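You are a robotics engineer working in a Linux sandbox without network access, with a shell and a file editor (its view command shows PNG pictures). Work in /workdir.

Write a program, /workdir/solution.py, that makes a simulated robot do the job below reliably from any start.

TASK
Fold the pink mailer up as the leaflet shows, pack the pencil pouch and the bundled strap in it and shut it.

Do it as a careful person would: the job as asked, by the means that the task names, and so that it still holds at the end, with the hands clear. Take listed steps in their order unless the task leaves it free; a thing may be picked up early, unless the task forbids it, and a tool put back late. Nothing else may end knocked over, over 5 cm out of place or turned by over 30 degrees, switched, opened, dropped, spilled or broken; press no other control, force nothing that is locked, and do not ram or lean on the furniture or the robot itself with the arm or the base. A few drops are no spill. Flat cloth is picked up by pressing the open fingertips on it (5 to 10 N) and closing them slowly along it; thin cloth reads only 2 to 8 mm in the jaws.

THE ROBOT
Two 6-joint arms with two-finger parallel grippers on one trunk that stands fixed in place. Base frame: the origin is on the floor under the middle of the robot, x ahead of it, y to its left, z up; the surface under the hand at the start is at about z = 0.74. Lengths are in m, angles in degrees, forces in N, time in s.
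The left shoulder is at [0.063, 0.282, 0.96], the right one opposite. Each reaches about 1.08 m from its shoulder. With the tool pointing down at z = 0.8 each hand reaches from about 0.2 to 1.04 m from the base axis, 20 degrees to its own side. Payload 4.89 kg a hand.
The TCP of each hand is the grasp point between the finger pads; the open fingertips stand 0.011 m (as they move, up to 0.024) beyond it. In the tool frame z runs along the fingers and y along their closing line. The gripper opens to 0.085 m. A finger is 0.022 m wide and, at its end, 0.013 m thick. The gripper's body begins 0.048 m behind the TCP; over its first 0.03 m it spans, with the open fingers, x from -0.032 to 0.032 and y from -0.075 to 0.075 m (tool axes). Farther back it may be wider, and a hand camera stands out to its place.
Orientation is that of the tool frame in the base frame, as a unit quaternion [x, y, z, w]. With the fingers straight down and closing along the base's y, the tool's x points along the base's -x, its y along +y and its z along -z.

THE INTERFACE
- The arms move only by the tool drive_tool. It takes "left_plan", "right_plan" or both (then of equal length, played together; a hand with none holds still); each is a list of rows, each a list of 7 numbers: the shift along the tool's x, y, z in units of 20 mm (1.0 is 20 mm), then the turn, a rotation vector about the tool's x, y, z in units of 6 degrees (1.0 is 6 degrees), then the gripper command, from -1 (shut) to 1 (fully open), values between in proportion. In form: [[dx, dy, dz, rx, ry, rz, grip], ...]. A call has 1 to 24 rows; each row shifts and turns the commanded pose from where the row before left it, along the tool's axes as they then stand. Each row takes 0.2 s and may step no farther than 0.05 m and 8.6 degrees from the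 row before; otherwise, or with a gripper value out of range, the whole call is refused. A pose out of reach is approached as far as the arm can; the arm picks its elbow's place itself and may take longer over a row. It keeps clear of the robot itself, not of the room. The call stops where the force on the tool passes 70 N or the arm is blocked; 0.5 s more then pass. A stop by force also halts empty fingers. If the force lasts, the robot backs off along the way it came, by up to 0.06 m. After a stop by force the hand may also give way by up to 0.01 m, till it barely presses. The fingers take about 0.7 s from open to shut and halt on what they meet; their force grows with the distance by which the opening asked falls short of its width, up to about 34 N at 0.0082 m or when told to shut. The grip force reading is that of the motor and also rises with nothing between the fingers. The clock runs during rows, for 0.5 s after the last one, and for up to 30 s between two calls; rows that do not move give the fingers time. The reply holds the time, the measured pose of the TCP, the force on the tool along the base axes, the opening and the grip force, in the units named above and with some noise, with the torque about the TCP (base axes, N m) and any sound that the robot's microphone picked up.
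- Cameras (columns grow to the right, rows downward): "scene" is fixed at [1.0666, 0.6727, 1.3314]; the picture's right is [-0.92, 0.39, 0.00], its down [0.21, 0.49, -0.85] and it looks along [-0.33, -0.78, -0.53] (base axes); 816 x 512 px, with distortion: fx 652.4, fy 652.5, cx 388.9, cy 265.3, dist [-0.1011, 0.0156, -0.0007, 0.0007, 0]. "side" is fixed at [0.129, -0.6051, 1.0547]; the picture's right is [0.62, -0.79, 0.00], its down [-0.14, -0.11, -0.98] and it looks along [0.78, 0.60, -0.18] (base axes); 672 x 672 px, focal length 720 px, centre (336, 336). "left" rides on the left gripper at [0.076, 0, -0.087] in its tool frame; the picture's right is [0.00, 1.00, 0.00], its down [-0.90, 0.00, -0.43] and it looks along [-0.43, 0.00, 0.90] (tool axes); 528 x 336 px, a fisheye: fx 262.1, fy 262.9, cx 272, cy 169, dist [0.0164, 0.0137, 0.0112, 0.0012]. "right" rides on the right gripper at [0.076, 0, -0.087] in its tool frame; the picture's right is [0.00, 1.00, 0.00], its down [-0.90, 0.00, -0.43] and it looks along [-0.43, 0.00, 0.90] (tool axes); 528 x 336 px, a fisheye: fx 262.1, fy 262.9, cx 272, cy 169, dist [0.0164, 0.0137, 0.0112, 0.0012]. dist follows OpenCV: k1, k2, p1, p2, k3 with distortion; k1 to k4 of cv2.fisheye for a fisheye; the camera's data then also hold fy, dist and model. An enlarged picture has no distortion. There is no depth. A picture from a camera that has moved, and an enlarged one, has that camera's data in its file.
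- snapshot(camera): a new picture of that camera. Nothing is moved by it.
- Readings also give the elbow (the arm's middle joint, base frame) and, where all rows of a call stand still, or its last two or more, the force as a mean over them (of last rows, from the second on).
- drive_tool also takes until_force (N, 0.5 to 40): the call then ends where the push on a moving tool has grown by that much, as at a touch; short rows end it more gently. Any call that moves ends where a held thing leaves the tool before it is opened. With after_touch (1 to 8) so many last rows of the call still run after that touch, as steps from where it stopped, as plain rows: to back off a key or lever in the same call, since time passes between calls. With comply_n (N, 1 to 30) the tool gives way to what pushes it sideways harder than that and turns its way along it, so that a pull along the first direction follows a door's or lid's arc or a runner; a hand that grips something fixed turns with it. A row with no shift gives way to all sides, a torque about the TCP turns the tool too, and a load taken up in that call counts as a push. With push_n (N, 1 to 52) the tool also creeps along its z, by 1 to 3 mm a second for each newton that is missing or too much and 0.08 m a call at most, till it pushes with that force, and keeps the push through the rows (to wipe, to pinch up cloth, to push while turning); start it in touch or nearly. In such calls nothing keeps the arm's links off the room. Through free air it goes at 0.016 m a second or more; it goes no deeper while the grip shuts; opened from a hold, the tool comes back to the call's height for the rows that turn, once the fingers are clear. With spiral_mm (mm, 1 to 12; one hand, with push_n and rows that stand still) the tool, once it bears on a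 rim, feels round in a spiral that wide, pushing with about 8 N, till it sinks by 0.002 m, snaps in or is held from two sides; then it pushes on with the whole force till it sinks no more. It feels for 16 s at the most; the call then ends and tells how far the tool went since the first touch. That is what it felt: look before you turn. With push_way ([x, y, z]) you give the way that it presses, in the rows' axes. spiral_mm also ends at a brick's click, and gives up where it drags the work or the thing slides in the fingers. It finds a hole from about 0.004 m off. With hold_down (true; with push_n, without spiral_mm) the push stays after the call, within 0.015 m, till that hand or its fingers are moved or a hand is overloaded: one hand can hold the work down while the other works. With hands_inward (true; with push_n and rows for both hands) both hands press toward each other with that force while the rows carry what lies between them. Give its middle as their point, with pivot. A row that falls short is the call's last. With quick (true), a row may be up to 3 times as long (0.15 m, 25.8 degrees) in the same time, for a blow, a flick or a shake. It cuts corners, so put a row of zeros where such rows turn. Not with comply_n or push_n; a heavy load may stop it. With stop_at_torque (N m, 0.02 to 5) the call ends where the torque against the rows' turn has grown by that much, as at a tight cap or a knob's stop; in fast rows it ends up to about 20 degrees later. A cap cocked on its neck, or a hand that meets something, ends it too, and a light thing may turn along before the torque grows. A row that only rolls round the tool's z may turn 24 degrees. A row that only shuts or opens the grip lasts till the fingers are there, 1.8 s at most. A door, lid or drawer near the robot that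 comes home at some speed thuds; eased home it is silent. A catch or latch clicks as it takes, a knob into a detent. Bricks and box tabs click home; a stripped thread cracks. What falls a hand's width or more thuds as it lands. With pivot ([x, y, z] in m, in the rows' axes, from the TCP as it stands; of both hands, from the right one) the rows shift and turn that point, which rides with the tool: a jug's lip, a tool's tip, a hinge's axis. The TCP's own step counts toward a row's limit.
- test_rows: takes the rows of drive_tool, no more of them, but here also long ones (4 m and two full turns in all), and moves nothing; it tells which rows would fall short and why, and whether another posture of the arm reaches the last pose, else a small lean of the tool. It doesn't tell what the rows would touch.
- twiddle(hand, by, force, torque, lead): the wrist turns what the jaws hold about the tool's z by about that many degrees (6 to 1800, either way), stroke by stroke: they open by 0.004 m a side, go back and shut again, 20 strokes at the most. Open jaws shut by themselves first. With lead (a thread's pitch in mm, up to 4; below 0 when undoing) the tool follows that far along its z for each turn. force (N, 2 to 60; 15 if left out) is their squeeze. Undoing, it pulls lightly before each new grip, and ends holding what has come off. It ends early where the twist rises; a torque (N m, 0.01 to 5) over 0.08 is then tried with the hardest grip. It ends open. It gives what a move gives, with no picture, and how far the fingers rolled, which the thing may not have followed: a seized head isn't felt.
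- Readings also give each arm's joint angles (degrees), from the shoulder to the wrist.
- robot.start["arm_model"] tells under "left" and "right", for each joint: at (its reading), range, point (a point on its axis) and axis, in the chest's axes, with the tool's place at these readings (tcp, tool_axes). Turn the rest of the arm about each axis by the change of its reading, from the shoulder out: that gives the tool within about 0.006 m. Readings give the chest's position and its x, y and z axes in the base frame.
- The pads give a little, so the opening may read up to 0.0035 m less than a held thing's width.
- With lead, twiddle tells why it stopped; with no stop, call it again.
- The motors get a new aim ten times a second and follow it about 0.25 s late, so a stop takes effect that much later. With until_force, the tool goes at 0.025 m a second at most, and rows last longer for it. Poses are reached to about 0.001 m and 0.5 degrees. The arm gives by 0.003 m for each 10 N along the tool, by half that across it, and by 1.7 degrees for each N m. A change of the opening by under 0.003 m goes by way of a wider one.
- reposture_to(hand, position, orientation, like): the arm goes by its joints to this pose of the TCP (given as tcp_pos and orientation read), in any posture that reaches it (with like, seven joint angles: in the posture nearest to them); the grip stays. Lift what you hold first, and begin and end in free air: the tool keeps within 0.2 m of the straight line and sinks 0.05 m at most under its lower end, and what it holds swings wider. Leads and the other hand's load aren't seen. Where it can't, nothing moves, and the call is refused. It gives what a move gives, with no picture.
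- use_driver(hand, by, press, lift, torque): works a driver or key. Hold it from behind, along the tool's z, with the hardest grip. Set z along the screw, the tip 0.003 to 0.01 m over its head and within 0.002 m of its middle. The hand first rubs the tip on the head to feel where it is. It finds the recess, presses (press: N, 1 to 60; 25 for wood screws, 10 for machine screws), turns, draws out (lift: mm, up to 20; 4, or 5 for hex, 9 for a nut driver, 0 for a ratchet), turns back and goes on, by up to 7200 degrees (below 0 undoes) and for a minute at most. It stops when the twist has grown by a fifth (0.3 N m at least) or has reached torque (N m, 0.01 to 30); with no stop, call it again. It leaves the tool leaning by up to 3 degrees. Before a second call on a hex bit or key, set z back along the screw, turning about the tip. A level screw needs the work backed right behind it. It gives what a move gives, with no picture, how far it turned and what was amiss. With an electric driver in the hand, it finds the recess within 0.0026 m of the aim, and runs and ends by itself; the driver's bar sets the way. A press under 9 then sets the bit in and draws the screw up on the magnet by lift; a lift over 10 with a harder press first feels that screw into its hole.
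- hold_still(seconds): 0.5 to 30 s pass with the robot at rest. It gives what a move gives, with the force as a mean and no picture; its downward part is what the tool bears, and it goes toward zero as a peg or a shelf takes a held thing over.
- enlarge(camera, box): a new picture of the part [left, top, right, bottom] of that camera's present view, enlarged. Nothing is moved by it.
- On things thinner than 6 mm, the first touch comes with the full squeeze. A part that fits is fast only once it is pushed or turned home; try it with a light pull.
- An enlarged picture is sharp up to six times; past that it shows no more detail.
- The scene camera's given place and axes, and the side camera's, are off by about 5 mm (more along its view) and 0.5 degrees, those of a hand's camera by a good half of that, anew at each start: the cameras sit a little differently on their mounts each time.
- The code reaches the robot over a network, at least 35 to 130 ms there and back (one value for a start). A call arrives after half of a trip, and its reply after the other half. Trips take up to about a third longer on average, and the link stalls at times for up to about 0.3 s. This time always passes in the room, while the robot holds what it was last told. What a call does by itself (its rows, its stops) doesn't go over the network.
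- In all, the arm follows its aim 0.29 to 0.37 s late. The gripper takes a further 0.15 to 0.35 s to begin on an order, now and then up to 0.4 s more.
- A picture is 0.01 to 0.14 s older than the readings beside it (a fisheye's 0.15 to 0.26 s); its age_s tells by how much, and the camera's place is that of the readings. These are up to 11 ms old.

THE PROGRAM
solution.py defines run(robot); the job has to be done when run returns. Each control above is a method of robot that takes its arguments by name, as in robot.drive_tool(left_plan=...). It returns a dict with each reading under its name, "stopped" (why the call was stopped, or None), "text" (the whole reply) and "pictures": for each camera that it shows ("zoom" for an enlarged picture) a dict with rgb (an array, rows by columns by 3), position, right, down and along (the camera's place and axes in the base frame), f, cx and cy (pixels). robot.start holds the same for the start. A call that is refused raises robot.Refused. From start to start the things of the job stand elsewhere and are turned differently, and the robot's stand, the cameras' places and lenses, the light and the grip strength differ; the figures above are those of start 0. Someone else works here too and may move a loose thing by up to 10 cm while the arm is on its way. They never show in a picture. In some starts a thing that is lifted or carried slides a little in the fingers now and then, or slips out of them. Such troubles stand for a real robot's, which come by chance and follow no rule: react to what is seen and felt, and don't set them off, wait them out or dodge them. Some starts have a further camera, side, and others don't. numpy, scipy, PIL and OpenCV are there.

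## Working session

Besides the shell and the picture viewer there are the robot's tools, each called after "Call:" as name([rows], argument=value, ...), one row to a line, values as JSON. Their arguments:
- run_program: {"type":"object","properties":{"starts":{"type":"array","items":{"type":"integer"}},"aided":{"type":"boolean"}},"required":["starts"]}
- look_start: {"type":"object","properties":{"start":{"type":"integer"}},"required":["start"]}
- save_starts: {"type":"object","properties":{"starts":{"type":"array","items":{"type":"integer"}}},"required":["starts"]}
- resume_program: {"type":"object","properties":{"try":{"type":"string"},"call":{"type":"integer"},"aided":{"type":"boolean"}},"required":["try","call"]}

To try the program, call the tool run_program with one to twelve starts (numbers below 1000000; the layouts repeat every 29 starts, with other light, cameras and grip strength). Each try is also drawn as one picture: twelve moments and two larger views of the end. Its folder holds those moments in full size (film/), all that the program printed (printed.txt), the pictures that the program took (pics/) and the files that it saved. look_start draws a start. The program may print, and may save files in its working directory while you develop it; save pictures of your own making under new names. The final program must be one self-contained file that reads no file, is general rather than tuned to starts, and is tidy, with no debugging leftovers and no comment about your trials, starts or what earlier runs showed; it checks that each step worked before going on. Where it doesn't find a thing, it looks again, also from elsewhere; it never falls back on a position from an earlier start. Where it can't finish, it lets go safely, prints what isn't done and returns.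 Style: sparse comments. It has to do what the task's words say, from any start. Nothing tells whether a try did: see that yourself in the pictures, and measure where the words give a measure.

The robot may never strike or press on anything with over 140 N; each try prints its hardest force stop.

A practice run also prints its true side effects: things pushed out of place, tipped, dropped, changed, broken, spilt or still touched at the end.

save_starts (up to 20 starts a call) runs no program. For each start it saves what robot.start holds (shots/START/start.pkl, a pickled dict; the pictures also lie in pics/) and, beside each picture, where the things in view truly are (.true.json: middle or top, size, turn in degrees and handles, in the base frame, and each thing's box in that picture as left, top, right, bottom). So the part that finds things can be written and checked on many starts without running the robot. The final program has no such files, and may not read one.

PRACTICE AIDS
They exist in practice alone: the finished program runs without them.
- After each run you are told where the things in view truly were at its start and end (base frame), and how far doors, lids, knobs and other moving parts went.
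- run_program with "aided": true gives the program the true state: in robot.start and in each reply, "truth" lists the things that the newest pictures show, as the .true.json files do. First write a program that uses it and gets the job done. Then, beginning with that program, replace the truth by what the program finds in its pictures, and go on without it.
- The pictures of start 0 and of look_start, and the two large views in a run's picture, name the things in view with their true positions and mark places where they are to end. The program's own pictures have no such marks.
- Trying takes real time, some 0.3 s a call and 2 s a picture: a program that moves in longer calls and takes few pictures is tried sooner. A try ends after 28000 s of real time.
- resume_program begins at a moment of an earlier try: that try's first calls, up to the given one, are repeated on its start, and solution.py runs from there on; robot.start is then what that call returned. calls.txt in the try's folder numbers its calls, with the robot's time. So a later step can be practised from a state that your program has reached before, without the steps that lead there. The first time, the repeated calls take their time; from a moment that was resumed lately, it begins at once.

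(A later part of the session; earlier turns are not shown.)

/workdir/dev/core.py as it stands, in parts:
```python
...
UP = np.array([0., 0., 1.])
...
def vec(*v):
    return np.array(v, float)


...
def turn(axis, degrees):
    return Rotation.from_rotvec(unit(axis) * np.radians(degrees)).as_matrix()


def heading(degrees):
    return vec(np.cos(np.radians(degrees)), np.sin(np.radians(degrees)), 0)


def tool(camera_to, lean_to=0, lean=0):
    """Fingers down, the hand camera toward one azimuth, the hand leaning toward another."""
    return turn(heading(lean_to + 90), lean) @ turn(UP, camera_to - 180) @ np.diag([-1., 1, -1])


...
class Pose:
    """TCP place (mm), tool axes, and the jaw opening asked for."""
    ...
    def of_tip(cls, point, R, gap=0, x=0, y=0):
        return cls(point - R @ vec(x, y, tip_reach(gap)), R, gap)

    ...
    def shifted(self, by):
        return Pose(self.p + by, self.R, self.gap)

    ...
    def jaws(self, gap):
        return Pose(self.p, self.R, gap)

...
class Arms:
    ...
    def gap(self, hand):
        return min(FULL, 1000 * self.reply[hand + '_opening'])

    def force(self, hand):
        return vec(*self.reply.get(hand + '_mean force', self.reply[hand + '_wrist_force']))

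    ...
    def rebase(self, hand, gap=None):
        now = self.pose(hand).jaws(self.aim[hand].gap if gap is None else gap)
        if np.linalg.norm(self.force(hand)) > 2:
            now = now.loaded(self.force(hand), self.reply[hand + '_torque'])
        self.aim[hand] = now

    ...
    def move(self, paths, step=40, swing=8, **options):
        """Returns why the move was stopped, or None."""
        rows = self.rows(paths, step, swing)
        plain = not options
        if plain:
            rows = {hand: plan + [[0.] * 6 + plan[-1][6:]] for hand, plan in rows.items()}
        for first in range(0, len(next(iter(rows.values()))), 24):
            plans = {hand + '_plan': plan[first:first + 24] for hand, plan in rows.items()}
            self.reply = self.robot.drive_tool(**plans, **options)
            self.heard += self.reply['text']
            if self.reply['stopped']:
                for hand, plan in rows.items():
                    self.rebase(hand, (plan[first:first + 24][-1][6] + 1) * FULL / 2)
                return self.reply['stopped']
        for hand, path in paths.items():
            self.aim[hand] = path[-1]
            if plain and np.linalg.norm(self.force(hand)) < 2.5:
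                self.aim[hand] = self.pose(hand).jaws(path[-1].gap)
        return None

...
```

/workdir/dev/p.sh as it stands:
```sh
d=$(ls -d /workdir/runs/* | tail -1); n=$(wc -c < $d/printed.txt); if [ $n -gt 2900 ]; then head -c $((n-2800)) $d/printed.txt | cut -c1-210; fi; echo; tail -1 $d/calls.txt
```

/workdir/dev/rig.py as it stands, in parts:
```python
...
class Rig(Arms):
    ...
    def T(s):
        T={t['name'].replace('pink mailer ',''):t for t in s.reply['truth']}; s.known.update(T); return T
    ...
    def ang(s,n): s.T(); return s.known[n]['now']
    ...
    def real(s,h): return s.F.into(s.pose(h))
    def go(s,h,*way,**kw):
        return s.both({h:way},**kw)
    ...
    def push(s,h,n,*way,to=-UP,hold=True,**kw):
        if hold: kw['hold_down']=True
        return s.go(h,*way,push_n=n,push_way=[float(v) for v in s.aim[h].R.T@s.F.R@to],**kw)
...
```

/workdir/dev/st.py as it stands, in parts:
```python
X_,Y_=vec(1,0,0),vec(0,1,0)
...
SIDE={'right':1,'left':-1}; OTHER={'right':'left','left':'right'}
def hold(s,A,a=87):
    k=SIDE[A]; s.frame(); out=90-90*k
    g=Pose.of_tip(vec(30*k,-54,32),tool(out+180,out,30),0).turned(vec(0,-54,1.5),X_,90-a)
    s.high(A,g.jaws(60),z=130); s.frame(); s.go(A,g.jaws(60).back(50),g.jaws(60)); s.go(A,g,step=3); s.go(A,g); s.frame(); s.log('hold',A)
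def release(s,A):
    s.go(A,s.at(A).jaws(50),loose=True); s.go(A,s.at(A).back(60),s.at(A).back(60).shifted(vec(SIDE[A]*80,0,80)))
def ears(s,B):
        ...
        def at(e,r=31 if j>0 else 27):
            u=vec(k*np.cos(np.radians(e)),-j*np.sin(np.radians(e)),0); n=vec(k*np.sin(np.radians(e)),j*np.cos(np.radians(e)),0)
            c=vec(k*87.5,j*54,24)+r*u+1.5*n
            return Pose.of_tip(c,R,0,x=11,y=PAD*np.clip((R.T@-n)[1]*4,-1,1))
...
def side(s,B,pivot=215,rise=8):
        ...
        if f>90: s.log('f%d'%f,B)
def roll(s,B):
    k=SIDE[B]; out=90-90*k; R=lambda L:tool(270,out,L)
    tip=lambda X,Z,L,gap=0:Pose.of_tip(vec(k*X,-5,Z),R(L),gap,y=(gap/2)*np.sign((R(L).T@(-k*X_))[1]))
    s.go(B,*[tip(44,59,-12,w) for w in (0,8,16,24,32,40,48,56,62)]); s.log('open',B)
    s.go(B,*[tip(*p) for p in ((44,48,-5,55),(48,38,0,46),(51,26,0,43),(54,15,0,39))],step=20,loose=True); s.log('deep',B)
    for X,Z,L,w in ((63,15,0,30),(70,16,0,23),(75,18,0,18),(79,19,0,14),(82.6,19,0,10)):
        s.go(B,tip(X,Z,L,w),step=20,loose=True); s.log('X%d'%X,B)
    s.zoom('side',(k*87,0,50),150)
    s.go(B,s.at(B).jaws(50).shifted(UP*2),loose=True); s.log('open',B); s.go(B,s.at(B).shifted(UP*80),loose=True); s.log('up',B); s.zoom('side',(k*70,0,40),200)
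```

Call:
resume_program(try="043_start3", call=105, aided=true)

```text
start 3: the program ran to its end; ended at 240 s after 11 calls; force stops 0; side effects: order box left front ear is still touched; order box left back ear is still touched; picture: runs/048_start3/film.png
truly, at the start (base frame, m): pink mailer middle [0.749, 0.101, 0.741], turned -94.0 degrees; pencil pouch middle [0.968, 0.3, 0.749], turned -123.0 degrees; pink mailer inside top [0.753, 0.101, 0.743], turned -94.0 degrees; bundled strap middle [0.779, -0.179, 0.748], turned -32.0 degrees; pink mailer left front ear middle [0.674, 0.217, 0.741], turned to -0.0 degrees (shut 90.0, open 0.0); pivot pin middle [0.715, -0.27, 0.763], turned -90.0 degrees; pink mailer right inner wall middle [0.737, -0.084, 0.741], turned to 0.0 degrees (shut 90.0, open 0.0); pink mailer right front ear middle [0.66, -0.005, 0.741], turned to -0.0 degrees (shut 90.0, open 0.0); pink mailer right wall top middle [0.739, -0.052, 0.741], turned to 0.0 degrees (shut 90.0, open 0.0); pink mailer left inner wall middle [0.76, 0.286, 0.741], turned to 0.0 degrees (shut 90.0, open 0.0); ball grip middle [0.715, -0.355, 0.758], turned -90.0 degrees; pink mailer left wall top middle [0.758, 0.254, 0.741], turned to 0.0 degrees (shut 90.0, open 0.0); return spring middle [0.785, -0.27, 0.755], turned -90.0 degrees; pink mailer left outer wall middle [0.756, 0.221, 0.741], turned to -0.0 degrees (shut 90.0, open 0.0); pink mailer right outer wall middle [0.741, -0.019, 0.741], turned to -0.0 degrees (shut 90.0, open 0.0); pink mailer front wall middle [0.666, 0.106, 0.741], turned to 0.0 degrees (shut 90.0, open 0.0)
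truly, at the end (base frame, m): pink mailer middle [0.668, 0.053, 0.742], turned -90.0 degrees; pencil pouch middle [0.968, 0.3, 0.749], turned -123.0 degrees; pink mailer inside top [0.672, 0.053, 0.744], turned -90.0 degrees; bundled strap middle [0.779, -0.179, 0.748], turned -32.0 degrees; pink mailer left front ear middle [0.636, 0.141, 0.771], turned to 88.2 degrees (shut 90.0, open 0.0); pink mailer left back ear middle [0.702, 0.141, 0.772], turned to 88.7 degrees (shut 90.0, open 0.0); pink mailer left outer wall middle [0.668, 0.173, 0.742], turned to 0.9 degrees (shut 90.0, open 0.0); pink mailer right wall top middle [0.668, -0.034, 0.803], turned to 73.7 degrees (shut 90.0, open 0.0); pink mailer right lid wing middle [0.735, -0.047, 0.855], turned to 0.5 degrees (shut 90.0, open 0.0); pink mailer left wall top middle [0.668, 0.206, 0.742], turned to 0.4 degrees (shut 90.0, open 0.0); pink mailer right inner wall middle [0.668, -0.031, 0.775], turned to 105.3 degrees (shut 90.0, open 0.0); pink mailer right outer wall middle [0.668, -0.038, 0.773], turned to 89.7 degrees (shut 90.0, open 0.0); pink mailer right back ear middle [0.702, -0.035, 0.774], turned to 89.5 degrees (shut 90.0, open 0.0); pink mailer right front ear middle [0.636, -0.035, 0.773], turned to 89.5 degrees (shut 90.0, open 0.0); pink mailer front wall middle [0.612, 0.053, 0.772], turned to 86.5 degrees (shut 90.0, open 0.0); pink mailer left inner wall middle [0.668, 0.238, 0.742], turned to 0.2 degrees (shut 90.0, open 0.0)
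truly, parts that move: pink mailer left front ear turns from 90 (shut) to 0 (open) degrees: -0 at the start, -0 to 89.7 on the way, 88.2 at the end; pink mailer right inner wall turns from 90 (shut) to 0 (open) degrees: 0 at the start, 0 to 113.2 on the way, 105.3 at the end; pink mailer right front ear turns from 90 (shut) to 0 (open) degrees: -0 at the start, -0 to 89.7 on the way, 89.5 at the end; pink mailer right wall top turns from 90 (shut) to 0 (open) degrees: 0 at the start, 0 to 78.6 on the way, 73.7 at the end; pink mailer left inner wall turns from 90 (shut) to 0 (open) degrees: 0 at the start, 0 to 0.2 on the way, 0.2 at the end; pink mailer left wall top turns from 90 (shut) to 0 (open) degrees: 0 at the start, 0 to 0.4 on the way, 0.4 at the end; pink mailer left outer wall turns from 90 (shut) to 0 (open) degrees: -0 at the start, -0 to 1.2 on the way, 0.9 at the end; pink mailer right outer wall turns from 90 (shut) to 0 (open) degrees: -0 at the start, -0 to 90.2 on the way, 89.7 at the end
leant [85.3 27.3 23.1] w13.8 g1 [-0.6 -0.5  0.1] [89.8, 64.8, 111.1] tab 80.2 3.7 
w11.5 [87.3 27.8 19.6] w11.5 g1 [-1.1  2.1  1. ] [90.1, 66.7, 113.2] tab 84.3 3.3 
  press [86.9 27.4 16.3] w11.1 g1 [-4.8 -0.1 19.6] [90.0, 76.0, 103.9] tab 83.9 2.3 
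w11.0 [87.5 28.3 19.9] w11.1 g1 [-1.2  2.   0. ] [89.9, 71.6, 108.4] tab 84.2 2.8 
  press [86.7 28.7 16.2] w11.1 g0 [-2.7  1.1 17.9] [90.2, 78.6, 101.3] tab 83.8 1.9 
eased [87.4 28.6 19.7] w11.1 g1 [-1.2  2.4  1. ] [89.8, 74.2, 105.6] tab 83.9 2.5 
open [87.5 26.2 22.2] w50.6 g0 [-0.7  0.2  0.5] [89.7, 73.7, 105.3] tab 83.0 2.6 
up [ 89.9  26.  102.8] w50.6 g0 [-0.7 -0.4 -0.5] [89.7, 73.7, 105.3] tab 83.0 2.6
```

```bash
cd /workdir
tail -7 runs/048_start3/calls.txt | tr '\n' ';'; cat > dev/x3.py <<'E'

def run(robot):
    s=Rig(robot); B='right'; k=1
    def log(t):
        a=[s.ang('right '+n) for n in ('outer wall','wall top','inner wall')]; c=np.radians(np.cumsum(a))
        print(t,s.real(B).tip(),'w%.1f g%.0f'%(s.gap(B),s.reply['right_grasp_force']),s.force(B),a,'tab %.1f %.1f'%(90.7+np.cos(c)@[59.1,6.9,60],1.5+np.sin(c)@[59.1,6.9,60]),s.known.get('back wall',{}).get('now'),[l for l in s.reply['text'].split('\n') if not l.startswith(('left','right','chest','time'))],[q for q in s.reply if not q.startswith(('left','right','chest','time'))])
        return a[1]
    tip=lambda Y,Z,L,gap,X=87:Pose.of_tip(vec(k*X,Y,Z),tool(270,270,L),gap)
    s.go(B,tip(28,20,42,16,85.5),loose=True)
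    for n in (20,35,50):
        s.push(B,n,*[s.at(B)]*8); log('push%d'%n); s.rebase(B)
    s.go(B,tip(28,24,42,16,85.5),loose=True); log('eased'); s.go(B,s.at(B).jaws(50),loose=True); s.go(B,s.at(B).shifted(UP*80),loose=True); log('up')
E
cat dev/core.py dev/rig.py dev/st.py dev/x3.py > solution.py
```

```text
110 234.2 s drive_tool;111 235.6 s drive_tool;112 236.7 s drive_tool;113 238.2 s drive_tool;114 239.6 s drive_tool;115 239.7 s snapshot;116 239.8 s enlarge;
```

Call:
resume_program(try="048_start3", call=112, aided=true)

```text
start 3: the program ran to its end; ended at 249 s after 7 calls; force stops 0; side effects: order box left front ear is still touched; order box left back ear is still touched; picture: runs/049_start3/film.png
truly, at the start (base frame, m): pink mailer middle [0.749, 0.101, 0.741], turned -94.0 degrees; pencil pouch middle [0.968, 0.3, 0.749], turned -123.0 degrees; pink mailer inside top [0.753, 0.101, 0.743], turned -94.0 degrees; bundled strap middle [0.779, -0.179, 0.748], turned -32.0 degrees; pink mailer left front ear middle [0.674, 0.217, 0.741], turned to -0.0 degrees (shut 90.0, open 0.0); pivot pin middle [0.715, -0.27, 0.763], turned -90.0 degrees; pink mailer right inner wall middle [0.737, -0.084, 0.741], turned to 0.0 degrees (shut 90.0, open 0.0); pink mailer right front ear middle [0.66, -0.005, 0.741], turned to -0.0 degrees (shut 90.0, open 0.0); pink mailer right wall top middle [0.739, -0.052, 0.741], turned to 0.0 degrees (shut 90.0, open 0.0); pink mailer left inner wall middle [0.76, 0.286, 0.741], turned to 0.0 degrees (shut 90.0, open 0.0); ball grip middle [0.715, -0.355, 0.758], turned -90.0 degrees; pink mailer left wall top middle [0.758, 0.254, 0.741], turned to 0.0 degrees (shut 90.0, open 0.0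); return spring middle [0.785, -0.27, 0.755], turned -90.0 degrees; pink mailer left outer wall middle [0.756, 0.221, 0.741], turned to -0.0 degrees (shut 90.0, open 0.0); pink mailer right outer wall middle [0.741, -0.019, 0.741], turned to -0.0 degrees (shut 90.0, open 0.0); pink mailer front wall middle [0.666, 0.106, 0.741], turned to 0.0 degrees (shut 90.0, open 0.0)
truly, at the end (base frame, m): pink mailer middle [0.666, 0.053, 0.742], turned -91.0 degrees; pencil pouch middle [0.968, 0.3, 0.749], turned -123.0 degrees; pink mailer inside top [0.67, 0.053, 0.743], turned -91.0 degrees; bundled strap middle [0.779, -0.179, 0.748], turned -32.0 degrees; pink mailer left front ear middle [0.636, 0.142, 0.771], turned to 88.6 degrees (shut 90.0, open 0.0); pink mailer left back ear middle [0.702, 0.14, 0.772], turned to 88.8 degrees (shut 90.0, open 0.0); pink mailer left outer wall middle [0.669, 0.173, 0.742], turned to 0.8 degrees (shut 90.0, open 0.0); pink mailer right wall top middle [0.664, -0.035, 0.801], turned to 88.1 degrees (shut 90.0, open 0.0); pink mailer right lid wing middle [0.73, -0.049, 0.854], turned to 0.5 degrees (shut 90.0, open 0.0); pink mailer left wall top middle [0.669, 0.206, 0.742], turned to 0.4 degrees (shut 90.0, open 0.0); pink mailer right inner wall middle [0.665, -0.031, 0.773], turned to 91.2 degrees (shut 90.0, open 0.0); pink mailer right outer wall middle [0.664, -0.038, 0.772], turned to 89.5 degrees (shut 90.0, open 0.0); pink mailer right back ear middle [0.698, -0.035, 0.773], turned to 89.4 degrees (shut 90.0, open 0.0); pink mailer right front ear middle [0.633, -0.034, 0.772], turned to 89.4 degrees (shut 90.0, open 0.0); pink mailer lid middle [0.732, 0.052, 0.853], turned to 0.7 degrees (shut 90.0, open 0.0); pink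 mailer front wall middle [0.611, 0.054, 0.771], turned to 87.0 degrees (shut 90.0, open 0.0)
truly, parts that move: pink mailer left front ear turns from 90 (shut) to 0 (open) degrees: -0 at the start, -0 to 89.7 on the way, 88.6 at the end; pink mailer right inner wall turns from 90 (shut) to 0 (open) degrees: 0 at the start, 0 to 113.2 on the way, 91.2 at the end; pink mailer right front ear turns from 90 (shut) to 0 (open) degrees: -0 at the start, -0 to 89.7 on the way, 89.4 at the end; pink mailer right wall top turns from 90 (shut) to 0 (open) degrees: 0 at the start, 0 to 88.1 on the way, 88.1 at the end; pink mailer left inner wall turns from 90 (shut) to 0 (open) degrees: 0 at the start, 0 to 0.2 on the way, 0.2 at the end; pink mailer left wall top turns from 90 (shut) to 0 (open) degrees: 0 at the start, 0 to 0.4 on the way, 0.4 at the end; pink mailer left outer wall turns from 90 (shut) to 0 (open) degrees: -0 at the start, -0 to 1.2 on the way, 0.8 at the end; pink mailer right outer wall turns from 90 (shut) to 0 (open) degrees: -0 at the start, -0 to 90.2 on the way, 89.5 at the end
push20 [84.8 26.9 15.8] w16.2 g0 [-1.4  0.4 16.1] [89.6, 80.4, 98.8] tab 83.1 1.8 82.7 ['heard: click, click'] ['stopped', 'text', 'heard', 'truth', 'pictures']
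push35 [84.8 26.4 14.2] w16.2 g0 [-1.9  0.2 33.1] [89.6, 85.0, 95.0] tab 83.8 1.2 83.0 [] ['stopped', 'text', 'truth', 'pictures']
push50 [84.2 26.1 13.6] w16.8 g1 [-2.7 -1.6 48.5] [89.8, 87.9, 91.5] tab 83.2 0.9 83.3 [] ['stopped', 'text', 'truth', 'pictures']
eased [86.5 24.6 14.3] w16.4 g0 [2.9 2.7 6.5] [89.4, 88.1, 91.2] tab 83.1 0.9 83.4 [] ['stopped', 'text', 'truth', 'pictures']
up [86.9 21.8 96.1] w50.8 g0 [ 0.3 -0.2  0.1] [89.5, 88.1, 91.2] tab 83.1 0.9 83.4 [] ['stopped', 'text', 'truth', 'pictures']
```

```bash
cd /workdir
python3 - <<'E'
s=open('dev/st.py').read()
a=s.index('def roll(')
s=s[:a]+'''def roll(s,B):
    k=SIDE[B]; out=90-90*k
    def tip(X,Z,L,gap=0,Y=-5,F=0):
        R=turn(heading(out+90),L)@tool(270,270,F)
        return Pose.of_tip(vec(k*X,Y,Z),R,gap,y=(gap/2)*np.sign((R.T@(-k*X_))[1]))
    s.go(B,*[tip(44,59,-12,w) for w in (0,8,16,24,32,40,48,56,62)])
    s.go(B,*[tip(*p) for p in ((44,48,-5,55),(48,38,0,46),(51,26,0,43),(54,15,0,39),(63,15,0,30),(70,16,0,23),(76,18,0,17))],step=10,loose=True); s.log('closed',B)
    s.go(B,tip(78,24,0,16,10,20),tip(78,26,0,16,26,42),loose=True); s.log('leant',B)
    s.go(B,tip(84,22,-2,12.4,26,42),loose=True); s.log('in',B)
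    for n in (25,45):
        s.push(B,n,*[s.at(B)]*8); s.log('push',B); s.rebase(B)
    s.go(B,tip(82,24,0,12.4,26,42),loose=True); s.go(B,s.at(B).jaws(50),loose=True); s.go(B,s.at(B).shifted(UP*80),loose=True); s.log('up',B)
'''
open('dev/st.py','w').write(s)
r=open('dev/core.py').read()
r=r.replace("self.heard += self.reply['text']","self.heard += str(self.reply.get('heard', ''))")
open('dev/core.py','w').write(r)
r=open('dev/rig.py').read()
a=r.index("        snd=[l"); b=r.index("\n",a)
r=r[:a]+"        snd=s.heard; s.heard=''"+r[b:]
open('dev/rig.py','w').write(r)
E
cat > dev/x3.py <<'E'

def run(robot):
    s=Rig(robot); side(s,'left'); roll(s,'left'); release(s,'right'); hold(s,'left'); ears(s,'right'); side(s,'right',92,12); roll(s,'right'); release(s,'left'); s.log('done')
E
cat dev/core.py dev/rig.py dev/st.py dev/x3.py > solution.py
```

```text
(no output)
```

Call:
resume_program(try="040_start3", call=63, aided=true)

```text
start 3: the program ran to its end; ended at 270 s after 59 calls; force stops 0; side effects: none; picture: runs/050_start3/film.png
truly, at the start (base frame, m): pink mailer middle [0.749, 0.101, 0.741], turned -94.0 degrees; pencil pouch middle [0.968, 0.3, 0.749], turned -123.0 degrees; pink mailer inside top [0.753, 0.101, 0.743], turned -94.0 degrees; bundled strap middle [0.779, -0.179, 0.748], turned -32.0 degrees; pink mailer left front ear middle [0.674, 0.217, 0.741], turned to -0.0 degrees (shut 90.0, open 0.0); pivot pin middle [0.715, -0.27, 0.763], turned -90.0 degrees; pink mailer right inner wall middle [0.737, -0.084, 0.741], turned to 0.0 degrees (shut 90.0, open 0.0); pink mailer right front ear middle [0.66, -0.005, 0.741], turned to -0.0 degrees (shut 90.0, open 0.0); pink mailer right wall top middle [0.739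, -0.052, 0.741], turned to 0.0 degrees (shut 90.0, open 0.0); pink mailer left inner wall middle [0.76, 0.286, 0.741], turned to 0.0 degrees (shut 90.0, open 0.0); ball grip middle [0.715, -0.355, 0.758], turned -90.0 degrees; pink mailer left wall top middle [0.758, 0.254, 0.741], turned to 0.0 degrees (shut 90.0, open 0.0); return spring middle [0.785, -0.27, 0.755], turned -90.0 degrees; pink mailer left outer wall middle [0.756, 0.221, 0.741], turned to -0.0 degrees (shut 90.0, open 0.0); pink mailer right outer wall middle [0.741, -0.019, 0.741], turned to -0.0 degrees (shut 90.0, open 0.0); pink mailer front wall middle [0.666, 0.106, 0.741], turned to 0.0 degrees (shut 90.0, open 0.0)
truly, at the end (base frame, m): pink mailer middle [0.673, 0.057, 0.741], turned -93.0 degrees; pencil pouch middle [0.968, 0.3, 0.749], turned -123.0 degrees; pink mailer inside top [0.677, 0.057, 0.743], turned -93.0 degrees; bundled strap middle [0.779, -0.179, 0.748], turned -32.0 degrees; pink mailer right inner wall middle [0.668, -0.047, 0.806], turned to 69.6 degrees (shut 90.0, open 0.0); pink mailer right wall top middle [0.667, -0.073, 0.79], turned to 33.9 degrees (shut 90.0, open 0.0); pink mailer right lid wing middle [0.751, -0.048, 0.85], turned to 0.5 degrees (shut 90.0, open 0.0); pink mailer right back ear middle [0.708, -0.039, 0.775], turned to 74.0 degrees (shut 90.0, open 0.0); pink mailer right outer wall middle [0.668, -0.053, 0.764], turned to 49.4 degrees (shut 90.0, open 0.0); pink mailer right front ear middle [0.627, -0.034, 0.776], turned to 76.6 degrees (shut 90.0, open 0.0); pink mailer lid middle [0.756, 0.052, 0.849], turned to 0.1 degrees (shut 90.0, open 0.0); pink mailer back wall middle [0.735, 0.054, 0.77], turned to 75.0 degrees (shut 90.0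, open 0.0); pink mailer left inner wall middle [0.679, 0.17, 0.804], turned to 67.7 degrees (shut 90.0, open 0.0); pink mailer front wall middle [0.61, 0.06, 0.769], turned to 70.8 degrees (shut 90.0, open 0.0); pink mailer tuck flap middle [0.776, 0.051, 0.925], turned to 1.2 degrees (shut 90.0, open 0.0); pink mailer left wall top middle [0.68, 0.193, 0.784], turned to 34.3 degrees (shut 90.0, open 0.0)
truly, parts that move: pink mailer left front ear turns from 90 (shut) to 0 (open) degrees: -0 at the start, -0 to 90.1 on the way, 72.7 at the end; pink mailer right inner wall turns from 90 (shut) to 0 (open) degrees: 0 at the start, -2.3 to 118.8 on the way, 69.6 at the end; pink mailer right front ear turns from 90 (shut) to 0 (open) degrees: -0 at the start, -0.7 to 149.3 on the way, 76.6 at the end; pink mailer right wall top turns from 90 (shut) to 0 (open) degrees: 0 at the start, -3.1 to 64 on the way, 33.9 at the end; pink mailer left inner wall turns from 90 (shut) to 0 (open) degrees: 0 at the start, -1.4 to 118.3 on the way, 67.7 at the end; pink mailer left wall top turns from 90 (shut) to 0 (open) degrees: 0 at the start, -2 to 64.3 on the way, 34.3 at the end; pink mailer left outer wall turns from 90 (shut) to 0 (open) degrees: -0 at the start, -7.2 to 90.5 on the way, 41.2 at the end; pink mailer right outer wall turns from 90 (shut) to 0 (open) degrees: -0 at the start, -9.9 to 90.4 on the way, 49.4 at the end
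lfe=89 low=89 fw=78 lbe=89 bw=75 
  (lost)
  ! off left 4.4 [-8.7 -6.1  1.5] 
up t191 l [-86.8  22.8 107. ] w50.4 g0 F[0.1 0.5 0.5] | box [-4.  6.  2.] y-93 t0 | fw=85 liw=68 lwt=34 lbe=75 lfe=82 low=50 bw=76 
hold t203 l [-29.1 -56.   32.7] w2.5 g19 F[ 0.5 -0.3  2.8] | box [0. 0. 1.] y-93 t0 | fw=87 lfe=82 liw=68 low=42 lwt=34 lbe=71 bw=76 
free t215 r [177.   20.2  47.9] w0.1 g18 F[ 0.4  0.4 -0.4] | box [ 0. -1.  2.] y-93 t0 | fw=87 lfe=82 liw=68 low=41 rbe=70 lwt=34 lbe=71 
free t225 r [177.3 -24.1  46.5] w0.1 g18 F[ 0.4  0.1 -0.2] | box [ 0. -1.  2.] y-93 t0 | fw=87 lfe=82 liw=68 low=41 rfe=77 lwt=34 lbe=71 rbe=70 bw=73 
down t232 r [172.2  -5.   28. ] w0.1 g14 F[1.9 0.2 0.2] | box [-0.  1.  1.] y-93 t0 | riw=8 rwt=9 fw=87 lfe=82 row=24 liw=68 low=41 rfe=77 rbe=70 lwt=34 lbe=71 bw=73 
45 t234 r [156.5  -5.   50. ] w0.1 g14 F[ 1.  -1.4 -0.1] | box [-0.  1.  1.] y-93 t0 | riw=5 rwt=6 fw=87 lfe=82 row=42 liw=68 rfe=82 low=41 rbe=70 lwt=34 lbe=71 
90 t238 r [94.9 -4.9 88.8] w0.1 g18 F[ 0.2  0.1 -0.1] | box [-0.  1.  1.] y-93 t0 | riw=4 fw=87 rwt=5 lfe=82 row=90 rfe=90 rbe=90 liw=68 low=41 lwt=34 lbe=71 
f95 t245 r [48.7 -5.3 59.6] w0.1 g18 F[0.8 0.4 2.3] | box [-0.  1.  1.] y-93 t0 | riw=35 fw=87 rwt=63 lfe=82 row=90 rfe=90 rbe=100 liw=68 low=41 bw=71 lwt=34 
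closed t252 r [80.5 -4.9 20.7] w31.2 g20 F[-9.8 -3.4  3.2] | box [4. 1. 1.] y-93 t0 | riw=112 row=90 rwt=39 rfe=89 fw=86 rbe=89 lfe=81 liw=68 low=41 bw=71 lwt=34 lbe=71 
leant t254 r [79.8 18.8 32.3] w28.5 g23 F[ -9.2 -24.5  16.6] | box [ 0. 13.  1.] y-89 t0 | riw=116 rwt=37 row=90 rfe=89 fw=79 rbe=89 lfe=74 liw=68 low=41 lwt=34 bw=72 lbe=71 
in t256 r [81.2 18.8 31. ] w27.1 g21 F[-18.3 -16.8  17. ] | box [ 1. 13.  1.] y-89 t0 | riw=117 rwt=39 row=90 rfe=90 fw=79 rbe=89 lfe=74 liw=68 low=41 lwt=34 bw=72 lbe=71 
push t258 r [83.5 19.8 27.9] w23.4 g21 F[-15.  -17.7  22.3] | box [ 1. 13.  1.] y-89 t0 | riw=119 row=90 rwt=43 rfe=90 fw=79 rbe=90 lfe=74 liw=68 low=41 lwt=34 bw=73 lbe=71 
push t261 r [80.  23.1 20.7] w33.3 g23 F[-13.4 -11.4  38.9] | box [ 1. 13.  1.] y-89 t0 | riw=113 row=89 rfe=89 rwt=44 fw=79 rbe=89 lfe=74 liw=68 low=41 bw=74 lwt=34 lbe=71 
up t265 r [94.9 25.1 90.8] w50.6 g0 F[-0.6  0.6 -0.3] | box [2. 1. 1.] y-93 t0 | riw=70 fw=86 lfe=81 rwt=34 rbe=75 row=50 rfe=83 liw=68 low=41 lwt=34 lbe=71 
done t270 l [-139.9  -60.5  165.3] w49.8 g0 F[ 0.3 -0.3 -0.3] r [94.4 25.4 91.4] w50.6 g0 F[-0.4  0.9  0. ] | box [2. 1. 1.] y-93 t0 | riw=70 rwt=34 rbe=74 row=49 rfe=77 bw=75 liw=68 fw=71 lwt=34
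```

```bash
cd /workdir; sh dev/p.sh
```

```text
down t156 l [-173.6   -4.8   26.9] w0.0 g14 F[-2.1 -0.6 -1.4] | box [1. 1. 2.] y-92 t0 | liw=6 fw=86 lwt=7 low=22 lfe=73 lbe=71 bw=75 rbe=-10 
45 t158 l [-156.9   -4.2   49.7] w0.0 g14 F[-0.3 -0.3  0.3] | box [1. 1. 2.] y-92 t0 | liw=5 lwt=6 fw=86 low=42 lfe=81 lbe=71 bw=75 rbe=-10 
90 t162 l [-94.3  -4.7  88.5] w0.0 g19 F[-1.7 -0.5  0.2] | box [0. 0. 2.] y-92 t0 | liw=4 fw=87 lwt=6 low=90 lfe=90 lbe=90 bw=72 
f95 t169 l [-48.   -5.5  59.6] w0.0 g14 F[-0.6 -0.6  4. ] | box [0. 0. 2.] y-92 t0 | liw=34 fw=87 lwt=64 low=90 lfe=90 lbe=100 bw=72 
closed t175 l [-80.7  -5.7  19.4] w30.2 g21 F[ 8.6 -0.4  5.2] | box [-3. -0.  1.] y-91 t0 | liw=112 low=89 lwt=42 lfe=89 lbe=89 fw=86 bw=73 
leant t177 l [-79.8  18.7  28.9] w26.0 g22 F[ 11.7 -19.   10.6] | box [ 1. 13.  2.] y-96 t0 | liw=116 low=90 lwt=42 lfe=89 fw=79 lbe=89 bw=73 
in t179 l [-79.1  18.7  31.2] w30.6 g24 F[ 23.  -17.5  22.2] | box [-0. 13.  1.] y-96 t0 |

122 270.1 s drive_tool
```

```bash
cd /workdir; ls; ls dev; wc -l dev/*.py
```

```text
dev
pics
runs
shots
solution.py
start0
tmp
core.py
e1.py
e2.py
kin.py
lib0.py
lib1.py
mont.py
ortho.py
p.sh
rig.py
st.py
x1.py
x2.py
x3.py
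  224 dev/core.py
   21 dev/e1.py
   10 dev/e2.py
  114 dev/kin.py
   14 dev/lib0.py
   76 dev/lib1.py
   17 dev/mont.py
   20 dev/ortho.py
   63 dev/rig.py
  110 dev/st.py
   21 dev/x1.py
    3 dev/x2.py
    3 dev/x3.py
  696 total
```

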